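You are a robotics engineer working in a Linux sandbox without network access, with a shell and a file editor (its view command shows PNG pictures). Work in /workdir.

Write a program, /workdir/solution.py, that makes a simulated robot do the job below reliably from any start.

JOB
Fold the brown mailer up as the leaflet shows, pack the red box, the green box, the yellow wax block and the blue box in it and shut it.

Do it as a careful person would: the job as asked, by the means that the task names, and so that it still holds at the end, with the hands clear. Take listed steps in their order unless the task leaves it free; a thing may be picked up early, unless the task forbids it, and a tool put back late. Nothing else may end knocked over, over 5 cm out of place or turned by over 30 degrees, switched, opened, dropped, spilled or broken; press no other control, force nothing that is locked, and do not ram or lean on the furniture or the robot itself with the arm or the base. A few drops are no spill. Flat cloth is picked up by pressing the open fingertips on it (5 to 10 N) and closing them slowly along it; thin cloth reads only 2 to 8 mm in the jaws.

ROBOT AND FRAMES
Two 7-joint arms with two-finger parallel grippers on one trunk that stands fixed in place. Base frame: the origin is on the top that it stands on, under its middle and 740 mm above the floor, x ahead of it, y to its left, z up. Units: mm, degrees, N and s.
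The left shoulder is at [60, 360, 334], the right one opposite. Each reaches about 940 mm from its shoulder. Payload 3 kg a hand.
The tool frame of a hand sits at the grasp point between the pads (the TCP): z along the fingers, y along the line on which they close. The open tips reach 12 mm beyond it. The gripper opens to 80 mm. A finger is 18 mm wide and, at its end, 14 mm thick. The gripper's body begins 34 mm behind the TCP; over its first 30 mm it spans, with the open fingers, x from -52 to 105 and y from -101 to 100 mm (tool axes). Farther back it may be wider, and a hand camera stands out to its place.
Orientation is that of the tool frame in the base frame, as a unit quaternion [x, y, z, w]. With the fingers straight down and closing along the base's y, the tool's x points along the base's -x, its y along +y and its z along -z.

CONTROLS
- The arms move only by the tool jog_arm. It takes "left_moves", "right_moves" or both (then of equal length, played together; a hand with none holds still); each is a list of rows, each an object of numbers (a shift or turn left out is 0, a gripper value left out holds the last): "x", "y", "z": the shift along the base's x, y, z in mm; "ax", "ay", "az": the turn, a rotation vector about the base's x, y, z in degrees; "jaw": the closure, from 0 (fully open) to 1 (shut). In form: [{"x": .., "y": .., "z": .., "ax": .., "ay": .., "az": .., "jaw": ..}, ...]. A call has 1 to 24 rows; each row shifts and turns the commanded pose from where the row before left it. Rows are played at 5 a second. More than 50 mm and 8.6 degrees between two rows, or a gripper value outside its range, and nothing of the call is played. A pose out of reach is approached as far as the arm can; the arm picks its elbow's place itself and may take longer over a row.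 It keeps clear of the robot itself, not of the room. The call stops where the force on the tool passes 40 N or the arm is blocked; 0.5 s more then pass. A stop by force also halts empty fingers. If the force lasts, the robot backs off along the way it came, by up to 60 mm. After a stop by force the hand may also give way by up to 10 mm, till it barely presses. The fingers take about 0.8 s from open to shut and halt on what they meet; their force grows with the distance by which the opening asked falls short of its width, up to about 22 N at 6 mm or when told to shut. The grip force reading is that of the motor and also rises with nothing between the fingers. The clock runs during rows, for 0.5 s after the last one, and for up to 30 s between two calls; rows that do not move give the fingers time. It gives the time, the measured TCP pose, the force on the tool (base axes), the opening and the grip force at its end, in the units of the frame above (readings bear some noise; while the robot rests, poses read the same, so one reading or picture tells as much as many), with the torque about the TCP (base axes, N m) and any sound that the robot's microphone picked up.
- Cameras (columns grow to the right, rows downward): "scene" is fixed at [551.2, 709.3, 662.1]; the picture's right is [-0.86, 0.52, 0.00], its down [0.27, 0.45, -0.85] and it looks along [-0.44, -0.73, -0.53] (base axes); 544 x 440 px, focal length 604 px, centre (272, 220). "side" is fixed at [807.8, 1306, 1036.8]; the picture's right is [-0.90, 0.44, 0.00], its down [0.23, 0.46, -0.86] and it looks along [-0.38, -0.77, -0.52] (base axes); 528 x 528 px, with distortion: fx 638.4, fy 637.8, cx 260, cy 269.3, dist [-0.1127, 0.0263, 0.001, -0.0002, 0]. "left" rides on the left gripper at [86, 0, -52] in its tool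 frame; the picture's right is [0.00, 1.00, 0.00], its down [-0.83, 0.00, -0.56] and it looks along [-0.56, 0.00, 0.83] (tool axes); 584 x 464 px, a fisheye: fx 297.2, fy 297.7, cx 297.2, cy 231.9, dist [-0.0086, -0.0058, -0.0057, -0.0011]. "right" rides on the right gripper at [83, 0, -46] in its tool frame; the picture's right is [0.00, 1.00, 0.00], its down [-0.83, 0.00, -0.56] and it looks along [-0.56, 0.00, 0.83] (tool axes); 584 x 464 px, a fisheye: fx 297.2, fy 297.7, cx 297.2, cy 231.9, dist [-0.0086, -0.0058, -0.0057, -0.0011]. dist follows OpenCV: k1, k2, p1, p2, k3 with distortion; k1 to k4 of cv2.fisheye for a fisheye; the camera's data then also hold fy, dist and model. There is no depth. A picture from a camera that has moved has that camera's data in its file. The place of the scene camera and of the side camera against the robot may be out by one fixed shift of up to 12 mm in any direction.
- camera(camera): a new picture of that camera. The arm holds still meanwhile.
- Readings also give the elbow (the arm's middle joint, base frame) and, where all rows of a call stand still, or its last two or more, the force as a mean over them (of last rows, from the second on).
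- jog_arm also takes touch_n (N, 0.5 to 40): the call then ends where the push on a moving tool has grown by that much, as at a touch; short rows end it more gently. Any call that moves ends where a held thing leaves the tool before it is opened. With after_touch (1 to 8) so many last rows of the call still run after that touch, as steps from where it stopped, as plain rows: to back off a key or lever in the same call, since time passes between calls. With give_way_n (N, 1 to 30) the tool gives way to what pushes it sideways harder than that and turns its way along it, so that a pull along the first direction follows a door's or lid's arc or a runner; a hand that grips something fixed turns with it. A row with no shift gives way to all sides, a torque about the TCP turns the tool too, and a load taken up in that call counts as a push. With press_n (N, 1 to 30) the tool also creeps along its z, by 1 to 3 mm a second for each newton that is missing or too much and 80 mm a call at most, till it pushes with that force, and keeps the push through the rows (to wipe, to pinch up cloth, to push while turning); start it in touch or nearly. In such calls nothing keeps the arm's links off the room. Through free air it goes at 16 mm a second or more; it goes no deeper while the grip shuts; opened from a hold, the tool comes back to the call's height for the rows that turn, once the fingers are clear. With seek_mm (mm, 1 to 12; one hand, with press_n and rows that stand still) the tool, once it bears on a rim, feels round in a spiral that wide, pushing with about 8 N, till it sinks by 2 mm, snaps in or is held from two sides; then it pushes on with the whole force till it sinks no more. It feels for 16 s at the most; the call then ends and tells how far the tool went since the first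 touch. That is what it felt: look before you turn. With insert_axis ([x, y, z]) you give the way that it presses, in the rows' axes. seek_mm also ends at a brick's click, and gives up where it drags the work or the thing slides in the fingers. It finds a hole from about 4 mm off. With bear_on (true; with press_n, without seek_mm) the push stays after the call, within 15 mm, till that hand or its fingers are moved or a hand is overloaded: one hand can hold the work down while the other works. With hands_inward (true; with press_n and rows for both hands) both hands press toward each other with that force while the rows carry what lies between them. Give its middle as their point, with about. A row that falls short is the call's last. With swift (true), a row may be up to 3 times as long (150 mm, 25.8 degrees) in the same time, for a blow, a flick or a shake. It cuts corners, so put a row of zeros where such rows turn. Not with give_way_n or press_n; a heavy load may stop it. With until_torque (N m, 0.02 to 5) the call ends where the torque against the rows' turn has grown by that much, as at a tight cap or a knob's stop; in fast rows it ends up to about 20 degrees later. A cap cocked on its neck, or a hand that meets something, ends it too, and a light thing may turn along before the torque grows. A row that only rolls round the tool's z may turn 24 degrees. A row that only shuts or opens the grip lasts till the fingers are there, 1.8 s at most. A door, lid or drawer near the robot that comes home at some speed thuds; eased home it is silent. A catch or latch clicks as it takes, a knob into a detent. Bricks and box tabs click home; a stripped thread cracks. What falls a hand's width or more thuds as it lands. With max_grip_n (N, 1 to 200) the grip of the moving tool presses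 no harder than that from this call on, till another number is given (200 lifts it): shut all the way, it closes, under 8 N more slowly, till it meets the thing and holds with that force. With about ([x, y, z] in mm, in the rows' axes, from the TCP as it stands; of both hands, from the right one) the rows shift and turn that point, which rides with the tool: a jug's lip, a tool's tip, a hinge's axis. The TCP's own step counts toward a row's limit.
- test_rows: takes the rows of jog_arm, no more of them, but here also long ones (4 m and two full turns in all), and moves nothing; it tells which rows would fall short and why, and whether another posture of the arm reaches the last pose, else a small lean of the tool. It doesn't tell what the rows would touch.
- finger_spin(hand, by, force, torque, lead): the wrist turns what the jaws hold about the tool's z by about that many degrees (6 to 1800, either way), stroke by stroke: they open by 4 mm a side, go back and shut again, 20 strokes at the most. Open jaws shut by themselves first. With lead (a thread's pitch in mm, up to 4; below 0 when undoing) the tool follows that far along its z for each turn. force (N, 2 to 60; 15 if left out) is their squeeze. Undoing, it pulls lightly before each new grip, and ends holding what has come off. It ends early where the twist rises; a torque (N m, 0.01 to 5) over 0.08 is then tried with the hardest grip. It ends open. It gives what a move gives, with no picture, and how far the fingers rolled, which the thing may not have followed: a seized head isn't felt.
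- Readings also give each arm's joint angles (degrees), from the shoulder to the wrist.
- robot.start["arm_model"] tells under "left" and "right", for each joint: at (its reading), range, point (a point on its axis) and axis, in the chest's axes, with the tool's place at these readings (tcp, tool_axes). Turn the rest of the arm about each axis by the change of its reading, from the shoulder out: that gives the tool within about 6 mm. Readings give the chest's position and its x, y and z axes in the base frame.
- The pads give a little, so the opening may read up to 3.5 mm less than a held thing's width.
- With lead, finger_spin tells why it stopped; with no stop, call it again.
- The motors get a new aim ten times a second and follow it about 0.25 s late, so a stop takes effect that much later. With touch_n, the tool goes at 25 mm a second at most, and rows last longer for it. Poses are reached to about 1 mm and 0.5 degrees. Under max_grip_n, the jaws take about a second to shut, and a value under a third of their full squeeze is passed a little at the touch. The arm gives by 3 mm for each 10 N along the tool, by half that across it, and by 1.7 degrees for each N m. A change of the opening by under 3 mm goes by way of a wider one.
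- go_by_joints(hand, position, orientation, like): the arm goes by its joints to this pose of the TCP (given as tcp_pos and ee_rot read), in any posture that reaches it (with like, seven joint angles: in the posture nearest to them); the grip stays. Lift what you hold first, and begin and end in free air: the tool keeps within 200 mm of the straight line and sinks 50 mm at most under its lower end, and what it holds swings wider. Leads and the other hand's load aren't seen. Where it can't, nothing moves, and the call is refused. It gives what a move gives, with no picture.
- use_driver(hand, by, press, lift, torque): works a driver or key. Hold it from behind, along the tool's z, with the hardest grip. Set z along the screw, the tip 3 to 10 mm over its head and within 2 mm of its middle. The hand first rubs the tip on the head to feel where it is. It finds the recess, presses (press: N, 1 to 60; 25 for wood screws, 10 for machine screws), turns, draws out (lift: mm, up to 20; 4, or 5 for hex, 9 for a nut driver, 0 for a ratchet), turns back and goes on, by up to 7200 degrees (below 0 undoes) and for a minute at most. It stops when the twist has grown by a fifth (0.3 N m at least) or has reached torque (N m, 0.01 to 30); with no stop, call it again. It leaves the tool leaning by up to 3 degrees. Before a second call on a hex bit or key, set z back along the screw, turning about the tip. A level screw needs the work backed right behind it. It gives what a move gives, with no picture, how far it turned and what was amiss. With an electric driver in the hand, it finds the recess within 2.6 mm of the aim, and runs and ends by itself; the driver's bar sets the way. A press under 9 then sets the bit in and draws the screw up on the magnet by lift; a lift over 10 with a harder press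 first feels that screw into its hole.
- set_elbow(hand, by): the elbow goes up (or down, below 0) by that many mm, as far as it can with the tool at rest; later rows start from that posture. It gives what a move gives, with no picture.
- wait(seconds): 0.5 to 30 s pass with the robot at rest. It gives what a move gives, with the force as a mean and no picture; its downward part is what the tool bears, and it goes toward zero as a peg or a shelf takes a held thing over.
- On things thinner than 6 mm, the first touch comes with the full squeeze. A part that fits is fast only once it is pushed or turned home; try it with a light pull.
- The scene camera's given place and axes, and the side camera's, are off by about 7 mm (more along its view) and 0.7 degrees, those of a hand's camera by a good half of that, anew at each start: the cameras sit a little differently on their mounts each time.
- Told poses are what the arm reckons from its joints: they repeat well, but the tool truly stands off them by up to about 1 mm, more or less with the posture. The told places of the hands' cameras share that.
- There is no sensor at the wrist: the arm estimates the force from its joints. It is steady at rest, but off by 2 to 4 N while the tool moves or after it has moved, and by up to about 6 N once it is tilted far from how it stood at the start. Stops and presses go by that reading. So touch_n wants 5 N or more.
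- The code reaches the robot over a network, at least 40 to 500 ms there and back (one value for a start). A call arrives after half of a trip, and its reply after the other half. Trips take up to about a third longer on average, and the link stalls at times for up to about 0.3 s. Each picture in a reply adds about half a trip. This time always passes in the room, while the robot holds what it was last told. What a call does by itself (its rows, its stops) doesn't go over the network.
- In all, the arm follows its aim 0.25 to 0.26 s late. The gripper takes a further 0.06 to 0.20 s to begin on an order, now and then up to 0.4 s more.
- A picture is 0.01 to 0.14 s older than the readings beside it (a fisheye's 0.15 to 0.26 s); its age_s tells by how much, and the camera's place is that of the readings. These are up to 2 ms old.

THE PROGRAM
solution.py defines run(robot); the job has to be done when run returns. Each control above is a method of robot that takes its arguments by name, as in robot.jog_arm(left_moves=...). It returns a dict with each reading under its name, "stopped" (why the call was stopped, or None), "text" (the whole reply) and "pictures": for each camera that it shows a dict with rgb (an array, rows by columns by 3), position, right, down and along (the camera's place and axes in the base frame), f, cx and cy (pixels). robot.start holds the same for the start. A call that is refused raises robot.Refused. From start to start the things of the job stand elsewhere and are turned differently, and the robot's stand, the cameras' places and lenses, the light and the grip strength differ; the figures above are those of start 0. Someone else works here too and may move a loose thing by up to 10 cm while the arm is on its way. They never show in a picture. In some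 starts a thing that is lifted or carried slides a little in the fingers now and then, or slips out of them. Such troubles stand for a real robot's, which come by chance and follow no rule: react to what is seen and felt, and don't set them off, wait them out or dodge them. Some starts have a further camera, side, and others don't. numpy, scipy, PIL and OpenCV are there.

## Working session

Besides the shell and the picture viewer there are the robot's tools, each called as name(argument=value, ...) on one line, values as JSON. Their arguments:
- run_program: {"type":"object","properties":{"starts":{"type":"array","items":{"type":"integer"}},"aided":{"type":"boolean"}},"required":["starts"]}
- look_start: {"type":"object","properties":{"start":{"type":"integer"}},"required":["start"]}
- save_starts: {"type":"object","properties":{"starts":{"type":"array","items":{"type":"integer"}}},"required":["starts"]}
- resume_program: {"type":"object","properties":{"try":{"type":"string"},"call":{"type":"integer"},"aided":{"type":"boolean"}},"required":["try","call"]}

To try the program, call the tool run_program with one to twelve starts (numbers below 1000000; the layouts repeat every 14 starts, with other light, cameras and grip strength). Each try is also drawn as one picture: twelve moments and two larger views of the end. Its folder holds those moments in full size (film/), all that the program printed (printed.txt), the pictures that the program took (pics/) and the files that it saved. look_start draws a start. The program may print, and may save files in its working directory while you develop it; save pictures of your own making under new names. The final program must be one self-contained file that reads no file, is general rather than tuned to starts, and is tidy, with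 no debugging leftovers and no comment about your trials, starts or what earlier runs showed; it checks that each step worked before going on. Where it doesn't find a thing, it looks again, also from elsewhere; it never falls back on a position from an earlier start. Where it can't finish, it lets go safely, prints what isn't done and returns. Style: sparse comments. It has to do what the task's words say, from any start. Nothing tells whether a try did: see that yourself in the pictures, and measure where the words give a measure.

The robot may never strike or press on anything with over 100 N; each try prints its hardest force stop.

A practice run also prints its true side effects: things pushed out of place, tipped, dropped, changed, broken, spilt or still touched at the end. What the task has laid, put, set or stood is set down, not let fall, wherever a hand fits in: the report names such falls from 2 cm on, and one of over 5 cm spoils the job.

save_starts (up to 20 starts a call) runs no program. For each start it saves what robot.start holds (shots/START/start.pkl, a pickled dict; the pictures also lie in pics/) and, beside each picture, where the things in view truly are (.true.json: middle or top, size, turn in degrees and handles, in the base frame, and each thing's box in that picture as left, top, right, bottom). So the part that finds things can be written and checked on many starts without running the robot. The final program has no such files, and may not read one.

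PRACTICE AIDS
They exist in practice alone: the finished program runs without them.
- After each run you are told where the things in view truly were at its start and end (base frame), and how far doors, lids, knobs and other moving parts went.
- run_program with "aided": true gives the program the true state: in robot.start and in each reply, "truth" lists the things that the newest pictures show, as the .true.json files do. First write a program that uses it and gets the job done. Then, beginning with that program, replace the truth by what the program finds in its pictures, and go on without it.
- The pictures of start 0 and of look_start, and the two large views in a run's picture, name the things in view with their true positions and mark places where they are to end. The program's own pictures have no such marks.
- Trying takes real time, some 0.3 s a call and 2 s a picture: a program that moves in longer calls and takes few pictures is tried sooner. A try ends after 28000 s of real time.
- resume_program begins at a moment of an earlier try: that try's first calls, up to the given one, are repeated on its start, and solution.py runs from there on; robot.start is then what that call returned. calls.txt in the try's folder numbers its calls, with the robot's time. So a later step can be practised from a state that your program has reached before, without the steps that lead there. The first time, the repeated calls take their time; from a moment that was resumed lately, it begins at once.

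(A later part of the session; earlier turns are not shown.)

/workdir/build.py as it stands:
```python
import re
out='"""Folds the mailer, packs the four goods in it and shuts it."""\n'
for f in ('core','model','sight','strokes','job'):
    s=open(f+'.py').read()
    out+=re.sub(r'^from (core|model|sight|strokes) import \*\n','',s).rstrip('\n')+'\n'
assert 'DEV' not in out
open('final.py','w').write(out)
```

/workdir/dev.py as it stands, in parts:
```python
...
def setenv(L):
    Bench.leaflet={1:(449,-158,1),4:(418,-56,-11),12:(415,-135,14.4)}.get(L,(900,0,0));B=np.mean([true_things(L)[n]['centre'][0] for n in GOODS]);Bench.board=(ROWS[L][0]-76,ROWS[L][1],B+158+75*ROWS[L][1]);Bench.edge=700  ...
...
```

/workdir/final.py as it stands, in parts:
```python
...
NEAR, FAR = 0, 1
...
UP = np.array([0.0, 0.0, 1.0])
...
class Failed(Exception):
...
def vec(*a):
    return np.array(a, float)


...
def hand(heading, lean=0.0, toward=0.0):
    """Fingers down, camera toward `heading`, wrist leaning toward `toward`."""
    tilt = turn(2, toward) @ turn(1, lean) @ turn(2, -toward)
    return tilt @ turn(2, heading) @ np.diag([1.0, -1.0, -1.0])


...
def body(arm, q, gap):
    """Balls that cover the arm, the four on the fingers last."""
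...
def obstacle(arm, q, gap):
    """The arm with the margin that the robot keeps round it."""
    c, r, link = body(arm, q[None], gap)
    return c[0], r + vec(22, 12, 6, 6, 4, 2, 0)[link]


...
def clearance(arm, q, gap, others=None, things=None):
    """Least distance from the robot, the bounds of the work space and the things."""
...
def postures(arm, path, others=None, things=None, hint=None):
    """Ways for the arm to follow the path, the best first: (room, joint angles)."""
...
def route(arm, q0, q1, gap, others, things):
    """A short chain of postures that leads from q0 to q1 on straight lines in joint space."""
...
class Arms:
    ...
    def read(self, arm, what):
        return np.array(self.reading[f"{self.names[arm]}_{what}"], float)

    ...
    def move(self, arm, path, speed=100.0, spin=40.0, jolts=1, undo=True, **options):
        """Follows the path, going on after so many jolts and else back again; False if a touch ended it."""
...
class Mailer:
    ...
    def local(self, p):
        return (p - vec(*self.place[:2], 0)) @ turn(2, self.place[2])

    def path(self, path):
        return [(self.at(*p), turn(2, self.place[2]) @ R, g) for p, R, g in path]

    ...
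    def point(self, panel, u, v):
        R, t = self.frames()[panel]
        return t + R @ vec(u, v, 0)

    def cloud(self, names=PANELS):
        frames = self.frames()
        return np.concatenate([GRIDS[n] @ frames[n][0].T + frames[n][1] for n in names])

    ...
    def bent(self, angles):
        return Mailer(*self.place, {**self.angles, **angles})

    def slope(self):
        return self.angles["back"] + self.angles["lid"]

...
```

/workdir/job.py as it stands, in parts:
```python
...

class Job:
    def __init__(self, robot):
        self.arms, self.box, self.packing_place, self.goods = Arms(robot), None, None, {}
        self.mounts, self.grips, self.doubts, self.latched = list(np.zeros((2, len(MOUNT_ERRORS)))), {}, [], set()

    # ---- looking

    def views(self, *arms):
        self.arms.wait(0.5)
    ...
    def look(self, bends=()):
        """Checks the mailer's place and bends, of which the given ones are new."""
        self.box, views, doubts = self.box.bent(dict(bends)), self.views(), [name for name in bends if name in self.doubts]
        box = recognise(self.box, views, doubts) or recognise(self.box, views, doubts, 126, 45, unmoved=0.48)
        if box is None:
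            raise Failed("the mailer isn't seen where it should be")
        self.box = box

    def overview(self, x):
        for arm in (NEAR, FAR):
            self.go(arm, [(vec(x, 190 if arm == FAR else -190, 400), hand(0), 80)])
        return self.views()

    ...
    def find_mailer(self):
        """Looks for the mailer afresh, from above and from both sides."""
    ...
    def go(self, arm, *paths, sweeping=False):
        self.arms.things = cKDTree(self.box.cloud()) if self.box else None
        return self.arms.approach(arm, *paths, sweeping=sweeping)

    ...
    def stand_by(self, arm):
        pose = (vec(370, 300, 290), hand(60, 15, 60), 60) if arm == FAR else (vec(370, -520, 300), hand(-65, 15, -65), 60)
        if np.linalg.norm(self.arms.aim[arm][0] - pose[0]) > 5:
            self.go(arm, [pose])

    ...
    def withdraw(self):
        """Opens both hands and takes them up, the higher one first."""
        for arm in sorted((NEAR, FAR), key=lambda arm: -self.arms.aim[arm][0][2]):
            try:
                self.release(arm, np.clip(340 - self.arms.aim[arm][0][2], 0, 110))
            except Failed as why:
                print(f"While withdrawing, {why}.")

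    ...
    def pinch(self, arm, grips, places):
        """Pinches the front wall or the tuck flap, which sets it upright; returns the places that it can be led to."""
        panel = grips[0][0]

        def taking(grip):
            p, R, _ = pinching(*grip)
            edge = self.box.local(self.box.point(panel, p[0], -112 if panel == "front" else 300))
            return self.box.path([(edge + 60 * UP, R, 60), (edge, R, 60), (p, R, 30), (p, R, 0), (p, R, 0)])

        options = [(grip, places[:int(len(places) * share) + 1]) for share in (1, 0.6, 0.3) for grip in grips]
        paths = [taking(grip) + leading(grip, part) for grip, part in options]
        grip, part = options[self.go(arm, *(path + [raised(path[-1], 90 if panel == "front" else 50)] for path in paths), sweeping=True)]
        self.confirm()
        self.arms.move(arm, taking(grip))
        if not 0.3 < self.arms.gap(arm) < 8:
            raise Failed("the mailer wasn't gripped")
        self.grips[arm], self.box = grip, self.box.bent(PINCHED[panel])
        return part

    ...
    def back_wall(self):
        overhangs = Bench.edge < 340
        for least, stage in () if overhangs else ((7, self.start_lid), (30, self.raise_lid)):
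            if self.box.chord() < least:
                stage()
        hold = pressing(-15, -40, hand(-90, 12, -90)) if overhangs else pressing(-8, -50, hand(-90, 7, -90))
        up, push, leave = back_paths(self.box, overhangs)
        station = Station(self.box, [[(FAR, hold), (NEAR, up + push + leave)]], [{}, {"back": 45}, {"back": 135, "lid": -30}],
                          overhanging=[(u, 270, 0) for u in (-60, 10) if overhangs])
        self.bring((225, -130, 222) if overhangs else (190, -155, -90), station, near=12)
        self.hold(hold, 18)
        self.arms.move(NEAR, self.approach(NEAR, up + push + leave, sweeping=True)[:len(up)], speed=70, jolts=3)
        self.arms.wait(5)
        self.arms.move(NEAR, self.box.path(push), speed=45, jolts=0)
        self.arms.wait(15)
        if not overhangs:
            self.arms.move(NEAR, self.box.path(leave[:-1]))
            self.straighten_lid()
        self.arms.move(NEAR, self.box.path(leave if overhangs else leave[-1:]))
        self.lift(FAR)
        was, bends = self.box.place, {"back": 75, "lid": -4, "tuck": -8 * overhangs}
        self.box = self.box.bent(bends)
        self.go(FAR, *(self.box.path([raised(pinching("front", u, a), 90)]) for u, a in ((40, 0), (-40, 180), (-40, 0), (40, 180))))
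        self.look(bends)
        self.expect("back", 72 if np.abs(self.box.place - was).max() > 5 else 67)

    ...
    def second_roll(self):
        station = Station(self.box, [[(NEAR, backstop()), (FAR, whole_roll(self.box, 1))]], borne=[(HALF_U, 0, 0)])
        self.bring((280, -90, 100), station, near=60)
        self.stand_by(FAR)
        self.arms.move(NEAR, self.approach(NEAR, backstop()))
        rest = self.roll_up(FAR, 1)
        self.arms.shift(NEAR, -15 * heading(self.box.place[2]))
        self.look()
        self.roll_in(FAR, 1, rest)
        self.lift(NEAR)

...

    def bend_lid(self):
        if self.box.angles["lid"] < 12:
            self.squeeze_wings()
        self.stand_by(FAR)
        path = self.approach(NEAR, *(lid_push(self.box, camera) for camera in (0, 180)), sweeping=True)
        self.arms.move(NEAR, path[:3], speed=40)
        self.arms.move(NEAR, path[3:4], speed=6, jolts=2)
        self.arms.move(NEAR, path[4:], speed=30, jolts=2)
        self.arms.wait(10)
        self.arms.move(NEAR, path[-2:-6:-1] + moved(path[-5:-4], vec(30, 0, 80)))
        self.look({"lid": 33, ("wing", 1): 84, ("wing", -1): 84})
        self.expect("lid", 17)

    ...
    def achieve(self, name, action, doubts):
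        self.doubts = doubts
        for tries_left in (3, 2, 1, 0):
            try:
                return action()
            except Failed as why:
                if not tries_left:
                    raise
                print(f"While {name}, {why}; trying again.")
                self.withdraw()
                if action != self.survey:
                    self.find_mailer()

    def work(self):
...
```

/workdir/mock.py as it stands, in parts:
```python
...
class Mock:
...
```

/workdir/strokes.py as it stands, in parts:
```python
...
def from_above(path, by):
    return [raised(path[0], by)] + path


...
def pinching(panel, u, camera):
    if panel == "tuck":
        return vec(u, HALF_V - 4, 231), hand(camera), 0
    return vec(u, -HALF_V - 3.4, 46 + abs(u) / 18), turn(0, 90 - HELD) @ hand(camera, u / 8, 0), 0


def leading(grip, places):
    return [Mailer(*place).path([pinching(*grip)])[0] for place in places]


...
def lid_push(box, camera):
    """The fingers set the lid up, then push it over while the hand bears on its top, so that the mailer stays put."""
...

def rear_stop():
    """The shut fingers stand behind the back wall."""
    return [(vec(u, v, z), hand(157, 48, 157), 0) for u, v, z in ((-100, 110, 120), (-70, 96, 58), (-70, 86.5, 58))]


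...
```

```bash
cd /workdir && python3 - <<'E'
def sub(f,a,b):
    s=open(f).read();assert s.count(a)==1,a;open(f,'w').write(s.replace(a,b))
sub('strokes.py','def rear_stop():','''def front_stop(u, lean):
    """The open fingers come in from the side and stand before the front wall."""
    return [(vec(*p), hand(90, lean, -90), 80) for p in ((-190, -45, 170), (u - 60, -78, 105), (u, -85, 85), (u, -85, 54), (u, -79, 54))]


def rear_stop():''')
sub('job.py','''        self.arms.move(NEAR, path[:3], speed=40)
        self.arms.move(NEAR, path[3:4], speed=6, jolts=2)
''','''        way_out = self.block_front() if self.box.slope() < 76 else []
        try:
            self.arms.move(NEAR, path[:3], speed=40)
            self.arms.move(NEAR, path[3:4], speed=6, jolts=2)
        finally:
            self.arms.move(FAR, way_out, speed=60)
''')
sub('job.py','''        self.look({"lid": 33,''','''        self.stand_by(FAR)
        self.look({"lid": 33,''')
sub('job.py','''    def bend_lid(self):''','''    def block_front(self):
        """Keeps the mailer from sliding while a lid that leans far back is set up; returns the hand's way out."""
        stops = [self.box.path(front_stop(u, lean)) for u, lean in ((-35, 14), (-45, 9), (-25, 18))]
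        stop = stops[self.go(FAR, *stops)]
        self.arms.move(FAR, stop, speed=60)
        return stop[-2::-1]

    def bend_lid(self):''')
sub('job.py','''        for tries_left in (3, 2, 1, 0):
            try:
                return action()
            except Failed as why:
                if not tries_left:
                    raise
                print(f"While {name}, {why}; trying again.")
                self.withdraw()
                if action != self.survey:
                    self.find_mailer()
''','''        for failures in itertools.count():
            try:
                if failures and action != self.survey:
                    self.find_mailer()
                return action()
            except Failed as why:
                if failures == RETRIES:
                    raise
                print(f"While {name}, {why}; trying again.")
                self.withdraw()
''')
sub('job.py','class Job:','RETRIES = 5\n\n\nclass Job:')
sub('job.py','''    def overview(self, x):
        for arm in (NEAR, FAR):
''','''    def overview(self, x):
        reaching_across = self.arms.aim[FAR][0][1] < 0
        for arm in (FAR, NEAR) if reaching_across else (NEAR, FAR):
''')
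sub('job.py','"tuck": -8 * overhangs}','"tuck": -8 if overhangs else -12}')
sub('job.py','''        def taking(grip):
            p, R, _ = pinching(*grip)
            edge = self.box.local(self.box.point(panel, p[0], -112 if panel == "front" else 300))
            return self.box.path([(edge + 60 * UP, R, 60), (edge, R, 60), (p, R, 30), (p, R, 0), (p, R, 0)])

''','')
sub('job.py','''        panel = grips[0][0]

''','''        panel = grips[0][0]
''')
sub('job.py','[taking(grip) + leading','[self.box.path(taking(self.box, grip)) + leading')
sub('job.py','self.arms.move(arm, taking(grip))','self.arms.move(arm, self.box.path(taking(self.box, grip)))')
sub('strokes.py','def leading(grip, places):','''def taking(box, grip):
    """The jaws come down over the panel's edge and set it upright; they stay low till a leaning tuck flap has risen."""
    p, R, _ = pinching(*grip)
    if grip[0] == "front":
        way = from_above([(box.local(box.point("front", p[0], -112)), R, 60), (p, R, 30)], 60)
    else:
        edge = box.local(box.point("tuck", p[0], 300)) + vec(0, 6, -8)
        way = from_above([(edge, R, 76), (p - 15 * UP, R, 30), (p - 15 * UP, R, 12), (p, R, 12)], 68)
    return way + [(p, R, 0)] * 2


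def leading(grip, places):''')
E
cat > t.py <<'E'
from dev import *
import sys
base={'front':88,'back':85,'lid':-15,'tuck':55}
for s in(1,-1): base.update({('front ear',s):90,('back ear',s):90,('outer',s):90,('rim',s):80,('inner',s):100,('wing',s):84})
for L,pl,lid in((4,(243,-47,-84.5),-15),(4,(229,-42,-84),-15),(1,(232,-45,-86.5),-10),(12,(240,-40,-88.5),-15),(0,(235,-52,-87),-25),(12,(222,-30,-86),-15)):
    setenv(L);box=Mailer(*pl,base).bent({'lid':lid});P=box.path(lid_push(box,0))
    q0=postures(FAR,[(vec(370,300,290),hand(60,15,60),60)])[0][1][0]
    rn,tn=postures(NEAR,P[:4],obstacle(FAR,q0,60))[0];tree=cKDTree(box.cloud());t2=cKDTree(np.r_[box.cloud(),box.bent({'lid':-2,'tuck':98}).cloud()])
    print(L,pl,'near',round(rn))
    for u,l in((-35,14),(-45,9),(-25,18)):
        S=box.path(front_stop(u,l));w=postures(FAR,S,obstacle(NEAR,tn[0],0),tree,q0)
        if not w: print('  none');continue
        r,t=w[0];c,rr,link=body(FAR,t,80)
        print('  ',u,l,'room',round(r),'at81',clearance(FAR,t,80,obstacle(NEAR,tn[-1],0)).round().astype(int),'card',round((t2.query(c[:,:-4])[0]-rr[:-4]).min()),'near rest',round(max(x[0] for x in postures(NEAR,P,obstacle(FAR,t[0],80)) if np.abs(x[1][0]-tn[0]).max()<15)),'route',route(FAR,q0,t[0],60,obstacle(NEAR,tn[0],0),tree) is not None,t[0].round().astype(int),t[-1].round().astype(int))
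E
python3 t.py; cat ma.sh
```

```text
4 (243, -47, -84.5) near 30
  none
  none
  none
4 (229, -42, -84) near 30
  none
  none
  none
1 (232, -45, -86.5) near 30
  none
  none
  none
12 (240, -40, -88.5) near 30
  none
  none
  none
0 (235, -52, -87) near 30
  none
  none
  none
12 (222, -30, -86) near 30
  none
  none
  none
export OMP_NUM_THREADS=1; mkdir -p mk
echo ${@:-0 1 2 3 4 5 6 7 8 9 10 11 12 13} | tr ' ' '\n' | xargs -P2 -I{} sh -c 'python3 mock.py {} > mk/{}.txt 2>&1'
for L in ${@:-0 1 2 3 4 5 6 7 8 9 10 11 12 13}; do echo "--L$L"; python3 - <<EE
import re
o='';k=0
for l in open('mk/$L.txt'):
    if l.startswith('=='): k+=1
    elif l.startswith('  station'): o+=f' {k}:'+','.join(re.findall(r'-?\d+',l.split(']')[0]))+'/'+l.split(']')[1].split()[0]
    elif 'took' not in l: o+=f'\n  {k} '+' '.join(l.split())[:150]+'\n'
print(o.replace('\n\n','\n').rstrip())
EE
done
```

```bash
cd /workdir && cat > t2.py <<'E'
from dev import *
base={'front':88,'back':85,'lid':-15,'tuck':55}
for s in(1,-1): base.update({('front ear',s):90,('back ear',s):90,('outer',s):90,('rim',s):80,('inner',s):100,('wing',s):84})
setenv(4);box=Mailer(236,-45,-86,base);P=box.path(lid_push(box,0));tn=postures(NEAR,P[:4])[0][1];tN=postures(NEAR,P)[0][1]
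t2=cKDTree(np.r_[box.cloud(),box.bent({'lid':-2,'tuck':98}).cloud()])
for p,h,l in[((-35,-79,54),90,14),((-35,-85,85),90,14),((-95,-78,105),90,14),((-95,-78,105),110,10),((-130,-70,115),90,14),((-130,-70,115),130,5),((-160,-50,130),90,14),((-160,-50,130),150,0),((-190,-45,170),90,0),((-200,0,150),180,0),((-200,0,150),150,0),((-230,30,170),170,0),((-230,30,170),140,0),((-270,60,200),160,0)]:
    w=postures(FAR,box.path([(vec(*p),hand(h,l,-90),80)]),obstacle(NEAR,tn[-1],0))
    if not w: print(p,h,l,None);continue
    c,rr,_=body(FAR,w[0][1],80)
    print(p,h,l,round(w[0][0]),w[0][1][0].round().astype(int),'card',round((t2.query(c[:,:-4])[0]-rr[:-4]).min()),'near end',round(min(clearance(NEAR,tN,0,obstacle(FAR,w[0][1][0],80)))))
E
python3 t2.py
```

```text
(-35, -79, 54) 90 14 17 [ 73  13   0 153 -54  17 -51] card 29 near end -23
(-35, -85, 85) 90 14 19 [ 77   6  -1 156 -43  20 -59] card 25 near end -24
(-95, -78, 105) 90 14 30 [ 73  -5  -1 167 -44  20 -62] card 18 near end 2
(-95, -78, 105) 110 10 30 [ 71  -5   1 168 -34  17 -52] card 25 near end -21
(-130, -70, 115) 90 14 16 [110 -16 -45 171 -60  28 -54] card 30 near end 15
(-130, -70, 115) 130 5 15 [117 -20 -58 172 -53  27 -26] card 29 near end 11
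(-160, -50, 130) 90 14 None
(-160, -50, 130) 150 0 3 [ 16 -40  70 174  63  43 -91] card 10 near end 40
(-190, -45, 170) 90 0 None
(-200, 0, 150) 180 0 None
(-200, 0, 150) 150 0 None
(-230, 30, 170) 170 0 None
(-230, 30, 170) 140 0 None
(-270, 60, 200) 160 0 None
```

```bash
cd /workdir && sed -i 's/^for p,h,l in.*/for p,h,l in[((-110,-80,110),90,14),((-120,-80,110),90,14),((-120,-85,125),90,14),((-120,-85,160),90,14),((-125,-85,200),90,14),((-135,-85,260),90,14),((-110,-80,110),75,14),((-120,-85,160),75,14)]:/' t2.py; python3 t2.py
sed -i 's/((-190, -45, 170), (u - 60, -78, 105), (u, -85, 85)/((-120, -82, 120), (u, -85, 85)/' strokes.py; python3 t.py
```

```text
(-110, -80, 110) 90 14 30 [101  -9 -31 169 -52  23 -57] card 24 near end 9
(-120, -80, 110) 90 14 25 [114 -13 -46 170 -59  27 -53] card 28 near end 15
(-120, -85, 125) 90 14 22 [114 -18 -45 170 -57  32 -54] card 40 near end 14
(-120, -85, 160) 90 14 21 [113 -29 -43 171 -54  42 -58] card 61 near end -8
(-125, -85, 200) 90 14 22 [112 -40 -38 170 -49  53 -61] card 93 near end -13
(-135, -85, 260) 90 14 30 [103 -49 -24 169 -36  63 -71] card 140 near end -3
(-110, -80, 110) 75 14 30 [101  -9 -31 169 -52  24 -72] card 24 near end 25
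(-120, -85, 160) 75 14 21 [113 -29 -42 171 -53  42 -73] card 53 near end 7
4 (243, -47, -84.5) near 30
   -35 14 room 19 at81 [35 35 35 25 26 19 25] card 19 near rest 14 route True [ 86 -12 -15 171 -45  24 -61] [ 89  14 -15 154 -45  15 -56]
   -45 9 room 18 at81 [35 35 35 29 21 22 26] card 15 near rest 9 route True [ 98 -13 -30 171 -41  24 -67] [103  14 -27 158 -18   9 -80]
   -25 18 room 20 at81 [35 35 30 21 24 20 25] card 24 near rest 19 route True [ 74 -12   0 171 -46  25 -57] [ 74  15   0 150 -57  21 -45]
4 (229, -42, -84) near 30
   -35 14 room 5 at81 [35 35 26 13 12  5 10] card 19 near rest 16 route True [ 76 -13   0 172 -38  23 -63] [ 75  13   0 154 -52  18 -49]
   -45 9 room 7 at81 [35 35 33 19 14  7 13] card 15 near rest 12 route True [ 87 -14 -15 173 -34  22 -69] [ 90  12 -15 158 -33  11 -67]
   -25 18 room 6 at81 [35 35 21  9 13  6 11] card 24 near rest 19 route True [ 77 -13   0 172 -45  26 -55] [ 77  14   0 151 -56  22 -44]
1 (232, -45, -86.5) near 30
   -35 14 room 8 at81 [35 35 32 18 15  8 13] card 19 near rest 16 route True [ 74 -13   0 173 -39  22 -66] [ 73  13   0 154 -54  17 -50]
   -45 9 room 11 at81 [35 35 35 25 18 11 17] card 15 near rest 13 route True [ 98 -14 -30 172 -43  24 -68] [104  13 -27 159 -21   8 -78]
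   -25 18 room 8 at81 [35 35 27 13 15  8 13] card 24 near rest 19 route True [ 75 -13   0 172 -47  24 -58] [ 75  14   0 151 -59  21 -45]
12 (240, -40, -88.5) near 30
   -35 14 room 14 at81 [28 28 35 28 21 14 20] card 19 near rest 16 route True [110 -18 -45 171 -61  29 -57] [117  16 -40 158 -27   8 -73]
   -45 9 room 13 at81 [31 31 35 34 25 20 26] card 15 near rest 13 route True [111 -18 -49 172 -54  27 -65] [117  15 -37 161  -2   6 -96]
   -25 18 room 12 at81 [35 35 35 23 19 12 18] card 24 near rest 19 route True [ 99 -15 -31 172 -60  29 -54] [105  15 -30 154 -49  14 -54]
0 (235, -52, -87) near 30
   -35 14 room 12 at81 [35 35 33 20 20 12 18] card 19 near rest 16 route True [ 73 -12   0 172 -39  22 -67] [ 73  14   0 153 -54  17 -52]
   -45 9 room 15 at81 [35 35 35 26 22 15 21] card 15 near rest 13 route True [ 98 -13 -30 171 -42  23 -69] [103  14 -26 158 -19   9 -80]
   -25 18 room 13 at81 [35 35 27 16 20 13 18] card 24 near rest 19 route True [ 74 -12   0 171 -48  24 -58] [ 75  15   0 150 -58  21 -46]
12 (222, -30, -86) near 30
   -35 14 room -5 at81 [35 35 33 13  3 -5  1] card 19 near rest 16 route True [103 -18 -33 174 -54  29 -54] [109  13 -32 158 -39  11 -59]
   -45 9 room 1 at81 [27 27 35 21  9  1  6] card 15 near rest 13 route True [113 -21 -47 173 -55  29 -58] [121  14 -39 162  -5   7 -88]
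   -25 18 room -7 at81 [35 35 27  6  1 -7 -1] card 24 near rest 19 route True [ 92 -16 -17 174 -53  28 -52] [ 94  13 -17 154 -54  17 -46]
```

```bash
cd /workdir && sed -i 's/((-120, -82, 120), (u, -85, 85)/((-116, -82, 114), (u, -85, 85)/' strokes.py && tail -n 42 mock.py | cut -c1-260; python3 build.py && python3 -c "import final" && diff final.py solution.py | head -150
```

```text
def _lr(*a):
    t=time.time();w=_r(*a)
    if w is None or time.time()-t>3 or len(w)>3 or VERB and len(w)>1: print('  MOCK route',w and len(w),a[6:],round(time.time()-t,1),clearance(a[0],np.array([a[1],a[2]]),*a[3:6]))
    return w
core.route=_lr
_b=Station.best
def cardwhy(b):
    P=b.cloud();S=P[P[:,2]>6];o={'bench':Bench.room(P).min(),'com':Bench.edge-25-P[:,0].mean()}
    if len(S): o['feet']=gap_between(S,np.full(len(S),5),FEET[:,:3],FEET[:,3])
    return {k:int(v) for k,v in o.items() if v<12}
def diag(s,place):
    print('  diag',place,[cardwhy(b.put(place)) for b in s.boxes]);box=s.boxes[0].put(place);things=cKDTree(box.cloud()) if len(s.boxes)==1 else None
    for scene in s.scenes:
        others=None
        for arm,path in scene:
            w=_p(arm,box.path(path),others,things)
            if not w: print('    ','NF'[arm],'none');continue
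            r,t=w[0];ws=[why(arm,q,path[-1][2],others) for q in t];m={k:(int(min(x[k] for x in ws)),int(np.argmin([x[k] for x in ws]))) for k in ws[0]}
            print('    ','NF'[arm],'room',round(r),t[0].round().astype(int),t[-1].round().astype(int),len(t),{k:v for k,v in m.items() if v[0]<(6 if k=='slack' else 15)})
            others=bl(arm,t[-1],3)
def _lb(s,*a):
    if '-d' in sys.argv and s.room(a[0])<14: diag(s,a[0])
    t=time.time();r=_b(s,*a)
    if '-d' in sys.argv and r[1]<10: diag(s,r[0])
    print('  station',r[0],round(r[1],1),f'{time.time()-t:.0f}s');return r
Station.best=_lb
_w=Mailer.way
def _lw(s,goal,h):
    w=_w(s,goal,h);r=[round(s.put(p).room()) for p in w]
    if min(r)<6: print('  way',[(p.round().tolist(),x) for p,x in zip(w,r) if x<6])
    return w
Mailer.way=_lw
if __name__=='__main__':
    j=M(Mock());j.L=int(sys.argv[1]);j.work();print(j.arms.reading['t'],j.arms.robot.n)
def from_state(run,n,box=None):
    L=pickle.load(open(f'/workdir/runs/{run}/log.pkl','rb'));d=pickle.loads(L['states'][max(k for k in L['states'] if k<=n)])
    r=[c[3] for c in L['calls'] if c[0]<=n and 'left_joint angles' in c[3]][-1]
    m=Mock([r[a+'_joint angles'] for a in d['names']]);m.g=[r[a+'_finger_gap'] for a in d['names']];m.start=m.r()
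    j=M(m);j.L=int(run.split('start')[1])%14;j.box,j.goods=d['box'],d['goods'];Bench.leaflet,Bench.board,Bench.edge=d['bench'];Bench.board=(*Bench.board,320)[:3]
    if n in L['states']: j.grips=d['grips']
    else: j.box=[e['true'] for e in L['log'] if e['kind']=='box' and e['n']<=n][-1]
    return j
1059,1069d1058
< def taking(box, grip):
<     """The jaws come down over the panel's edge and set it upright; they stay low till a leaning tuck flap has risen."""
<     p, R, _ = pinching(*grip)
<     if grip[0] == "front":
<         way = from_above([(box.local(box.point("front", p[0], -112)), R, 60), (p, R, 30)], 60)
<     else:
<         edge = box.local(box.point("tuck", p[0], 300)) + vec(0, 6, -8)
<         way = from_above([(edge, R, 76), (p - 15 * UP, R, 30), (p - 15 * UP, R, 12), (p, R, 12)], 68)
<     return way + [(p, R, 0)] * 2
< 
< 
1252,1253c1241,1242
<     upright, path = max(box.slope(), 81), []
<     for slope in np.linspace(upright, 143, 10):
---
>     path = []
>     for slope in box.slope(), *np.linspace(max(box.slope(), 81), 143, 10):
1257,1263c1246
<     behind = 3 + 125 * (cos(box.slope()) - cos(upright))
<     return [moved(path, vec(0, v, z))[0] for v, z in ((behind, 75), (behind, 8), (3, 6))] + path
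< 
< 
< def front_stop(u, lean):
<     """The open fingers come in from the side and stand before the front wall."""
<     return [(vec(*p), hand(90, lean, -90), 80) for p in ((-116, -82, 114), (u, -85, 85), (u, -85, 54), (u, -79, 54))]
---
>     return [moved(path, vec(0, 3, z))[k] for k, z in ((0, 75), (0, 8), (1, 6))] + path[1:]
1335,1337d1317
< RETRIES = 5
< 
< 
1360,1361c1340
<         reaching_across = self.arms.aim[FAR][0][1] < 0
<         for arm in (FAR, NEAR) if reaching_across else (NEAR, FAR):
---
>         for arm in (NEAR, FAR):
1489a1469,1474
> 
>         def taking(grip):
>             p, R, _ = pinching(*grip)
>             edge = self.box.local(self.box.point(panel, p[0], -112 if panel == "front" else 300))
>             return self.box.path([(edge + 60 * UP, R, 60), (edge, R, 60), (p, R, 30), (p, R, 0), (p, R, 0)])
> 
1491c1476
<         paths = [self.box.path(taking(self.box, grip)) + leading(grip, part) for grip, part in options]
---
>         paths = [taking(grip) + leading(grip, part) for grip, part in options]
1494c1479
<         self.arms.move(arm, self.box.path(taking(self.box, grip)))
---
>         self.arms.move(arm, taking(grip))
1678c1663
<         was, bends = self.box.place, {"back": 75, "lid": -4, "tuck": -8 if overhangs else -12}
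---
>         was, bends = self.box.place, {"back": 75, "lid": -4, "tuck": -8 * overhangs}
1895,1901d1879
<     def block_front(self):
<         """Keeps the mailer from sliding while a lid that leans far back is set up; returns the hand's way out."""
<         stops = [self.box.path(front_stop(u, lean)) for u, lean in ((-35, 14), (-45, 9), (-25, 18))]
<         stop = stops[self.go(FAR, *stops)]
<         self.arms.move(FAR, stop, speed=60)
<         return stop[-2::-1]
< 
1907,1912c1885,1886
<         way_out = self.block_front() if self.box.slope() < 76 else []
<         try:
<             self.arms.move(NEAR, path[:3], speed=40)
<             self.arms.move(NEAR, path[3:4], speed=6, jolts=2)
<         finally:
<             self.arms.move(FAR, way_out, speed=60)
---
>         self.arms.move(NEAR, path[:3], speed=40)
>         self.arms.move(NEAR, path[3:4], speed=6, jolts=2)
1916d1889
<         self.stand_by(FAR)
1961c1934
<         for failures in itertools.count():
---
>         for tries_left in (3, 2, 1, 0):
1963,1964d1935
<                 if failures and action != self.survey:
<                     self.find_mailer()
1967c1938
<                 if failures == RETRIES:
---
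>                 if not tries_left:
1970a1942,1943
>                 if action != self.survey:
>                     self.find_mailer()
```

```bash
cd /workdir && cat > t.py <<'E'
from mock import *
class N(M):
    once=True
    def bend_lid(s):
        s.box=s.box.bent({'lid':-15,'back':85});n=s.arms.robot.n;super().bend_lid();print('bend_lid calls',s.arms.robot.n-n)
    def back_wall(s):
        super().back_wall();s.box=s.box.bent({'lid':-10,'tuck':-20})
    def pinch(s,*a):
        b=s.box;r=super().pinch(*a)
        if s.once: s.once=False;s.box=b;raise Failed('test')
        return r
j=N(Mock());j.L=int(sys.argv[1]);j.work();print(j.arms.reading['t'],j.arms.robot.n)
E
(OMP_NUM_THREADS=1 timeout 100 python3 t.py 4 >a.txt 2>&1 & OMP_NUM_THREADS=1 timeout 100 python3 t.py 12 >b.txt 2>&1; wait); grep -v -E '^==|took' a.txt b.txt | cut -c1-200
```

```text
a.txt:  station [  66. -110.  -96.] 7.5 1s
a.txt:  station [ 114. -143.  -96.] 12.0 1s
a.txt:  station [ 179. -155.  -96.] 12.0 1s
a.txt:  station [ 210. -120.   78.] 7.7 10s
a.txt:  way [([210.0, -120.0, 78.0], 5)]
a.txt:Stopped: test. Not done: raising the front wall, folding a pair of ears in, raising a side wall, rolling a side wall in, turning the mailer for packing, packing the red box, packing the green bo
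a.txt:285.2 116
b.txt:  station [  70. -140.  -88.] 11.1 1s
b.txt:  station [ 125. -150.  -88.] 12.0 0s
b.txt:  station [ 182. -155.  -88.] 10.4 1s
b.txt:  station [ 255. -154.   84.] 5.3 5s
b.txt:  way [([235.0, -142.0, 65.0], -1), ([251.0, -154.0, 74.0], -2), ([255.0, -154.0, 84.0], -1)]
b.txt:Stopped: test. Not done: raising the front wall, folding a pair of ears in, raising a side wall, rolling a side wall in, turning the mailer for packing, packing the red box, packing the green bo
b.txt:280.4 114
```

```bash
cd /workdir && sed -n '/^class M/,/^_/p' mock.py | cut -c1-200 | head -40; sed -i 's/^    once=True/    once=True\n    def achieve(s,n,a,d): return Job.achieve(s,n,a,d) if "front wall" in n else super().achieve(n,a,d)\n    def find_mailer(s):\n        v=s.views;s.views=lambda *a:[];Job.overview(s,340);s.views=v;s.stand_by(0);s.stand_by(1)/' t.py
(OMP_NUM_THREADS=1 timeout 100 python3 t.py 4 >a.txt 2>&1 & OMP_NUM_THREADS=1 timeout 100 python3 t.py 12 >b.txt 2>&1; wait); grep -v -E '^==|took' a.txt b.txt | cut -c1-200
```

```text
class Mock:
    class Refused(Exception): pass
    def __init__(s,q=None):
        s.q=[np.array(a,float) for a in (q or ([9,13,4,110,-1,57,14],[5,3,1,122,0,55,6]))];s.g=[80,80];s.t=0;s.n=0;s.held=2.;s.start=s.r()
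    def r(s,stop=None):
        d={'stopped':stop,'text':'click','t':round(s.t,1)}
        for a,n in enumerate(('right','left')):
            p,R=tool_pose(a,s.q[a]);d.update({n+'_tcp_pos':p,n+'_ee_rot':Rot.from_matrix(R).as_quat(),n+'_joint angles':s.q[a],n+'_finger_gap':max(s.g[a],s.held),n+'_ft_force':np.zeros(3)})
        return d
    def wait(s,seconds): s.t+=seconds;s.n+=1;return s.r()
    def go_by_joints(s,hand,position,orientation,like): s.q[hand=='left']=np.array(like);s.t+=3;s.n+=1;return s.r()
    def jog_arm(s,left_moves=None,right_moves=None,touch_n=None,**k):
        if left_moves and right_moves:
            for l,r in zip(left_moves,right_moves): s.jog_arm(left_moves=[l]);s.jog_arm(right_moves=[r]);s.n-=2;s.t-=1.8
            s.n+=1;return s.r()
        s.n+=1;s.t+=.8;a=int(left_moves is not None);rows=left_moves or right_moves;p,R=tool_pose(a,s.q[a]);low=99;sl=99
        assert len(rows)<=24
        if touch_n: rows=rows[:len(rows)//2]
        for r in rows:
            assert np.linalg.norm([r['x'],r['y'],r['z']])<=50 and np.linalg.norm([r['ax'],r['ay'],r['az']])<=8.6
            p=p+vec(r['x'],r['y'],r['z']);R=Rot.from_rotvec([r['ax'],r['ay'],r['az']],degrees=True).as_matrix()@R
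            q,ok=solve(a,p,R,s.q[a][None],20);s.q[a]=q[0];s.g[a]=80*(1-r['jaw']);s.t+=.2
            if not ok[0]: print('  MOCK unreachable',s.n,'NF'[a],p,q[0].round());break
            c=clearance(a,q,s.g[a],bl(1-a,s.q[1-a],s.g[1-a]))[0]
            if c<low: low=c;w=why(a,q[0],s.g[a],bl(1-a,s.q[1-a],s.g[1-a]))
            sl=min(sl,np.minimum(q-LOW,HIGH-q).min())
        if (low<3 or sl<1.) and not (p[1]>130 and w['leaf']<=low+1) and s.n>2: print('  MOCK tight',s.n,'NF'[a],round(low),round(sl),p,s.q[a].round(),{k:int(v) for k,v in w.items() if v<12})
        return s.r('as was asked' if touch_n else None)
class M(Job):
    def views(s,*arms): s.arms.wait(.5);return [None]
    def note_goods(s,views,names=GOODS):
        for n in names: s.goods[n]=Block(GOODS[n],s.box.at(0,0,13),0) if n in s.packed else true_block(true_things(s.L)[n],FLIP if s.L in(1,4,12) else np.ones(3))
    packed=set()
    def check_held(s,name): s.packed.add(name)
    def drag(s,goal):
        super().drag(goal);s.box=s.box.put(s.box.place+(goal-s.box.place)*(.9,.9,0))
    def steer(s,goal,handle,*a):
        was=s.box.place;super().steer(goal,handle,*a)
        if handle=='tuck': d=s.box.place-was;s.box=s.box.put(s.box.place-(*(unit(d[:2])*min(20,np.linalg.norm(d[:2]))),np.clip(d[2],-6,6)));print('  steered',s.box.place)
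    def survey(s):
b.txt:  station [  70. -140.  -88.] 11.1 1s
b.txt:  station [ 125. -150.  -88.] 12.0 0s
b.txt:  station [ 182. -155.  -88.] 10.4 1s
b.txt:  station [ 255. -154.   84.] 5.3 4s
b.txt:  way [([235.0, -142.0, 65.0], -1), ([251.0, -154.0, 74.0], -2), ([255.0, -154.0, 84.0], -1)]
b.txt:While raising the front wall, test; trying again.
b.txt:  station [ 255. -154.   84.] 5.3 4s
b.txt:  way [([235.0, -142.0, 65.0], -1), ([251.0, -154.0, 74.0], -2), ([255.0, -154.0, 84.0], -1)]
b.txt:  steered [ 181.5 -155.   -36.7]
b.txt:  way [([232.0, -130.0, 65.0], 1), ([261.0, -166.0, 75.0], -4), ([255.0, -154.0, 84.0], -1)]
b.txt:  steered [ 235.  -154.3   78. ]
b.txt:  way [([255.0, -154.0, 84.0], -1)]
b.txt:  plan F 2 [ 200. -108.  281.] 0
b.txt:  MOCK tight 145 F -1 12 [ 185.1 -102.8  231. ] [148. -12. -73. 139. -16.  46. -16.] {'trunk': -1}
b.txt:  steered [ 235.  -154.3   78. ]
b.txt:  station [ 263. -165.   78.] 5.1 1s
b.txt:  station [ 265. -180.  100.] 9.2 7s
b.txt:  MOCK tight 185 N 43 1 [ 312.8 -247.1  109.9] [ -27.  -25.   64.  173.   68.   34. -105.] {'slack': 1}
b.txt:  plan N 0 [ 343.  -237.3  139.9] 6
b.txt:  MOCK tight 187 N 43 1 [ 313.6 -247.3   49.9] [-34.  11.  62. 173.  46.  -1. -97.] {'slack': 1}
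b.txt:  station [ 280. -180.   94.] 12.0 0s
b.txt:  station [250. -53.  96.] 4.7 17s
b.txt:  plan N 0 [ 246.4 -217.5  107.1] 5
b.txt:  station [ 260. -105.  112.] 12.0 0s
b.txt:  station [ 265. -101.   88.] 12.0 3s
b.txt:  station [223. -45. -86.] 3.9 19s
b.txt:  plan F 1 [141.1  -5.6  54. ] 2
b.txt:  MOCK tight 456 F 2 1 [141.1  -5.6  54. ] [ 76.  12.  -2. 157. -43.  12. -61.] {'trunk': 2}
b.txt:  MOCK tight 459 F 2 1 [133.1  65.  114. ] [ 74. -11.   1. 173. -28.  19. -75.] {'trunk': 2}
b.txt:bend_lid calls 32
b.txt:  plan F 0 [304.4  30.9  58. ] 4
b.txt:The mailer is folded, packed and shut.
b.txt:1073.9 489
```

```bash
cd /workdir && python3 build.py && cp final.py solution.py && cp t.py t4.py && (OMP_NUM_THREADS=1 nohup timeout 400 nice python3 -u t4.py 4 >a.txt 2>&1 &)
```

```text
(no output)
```

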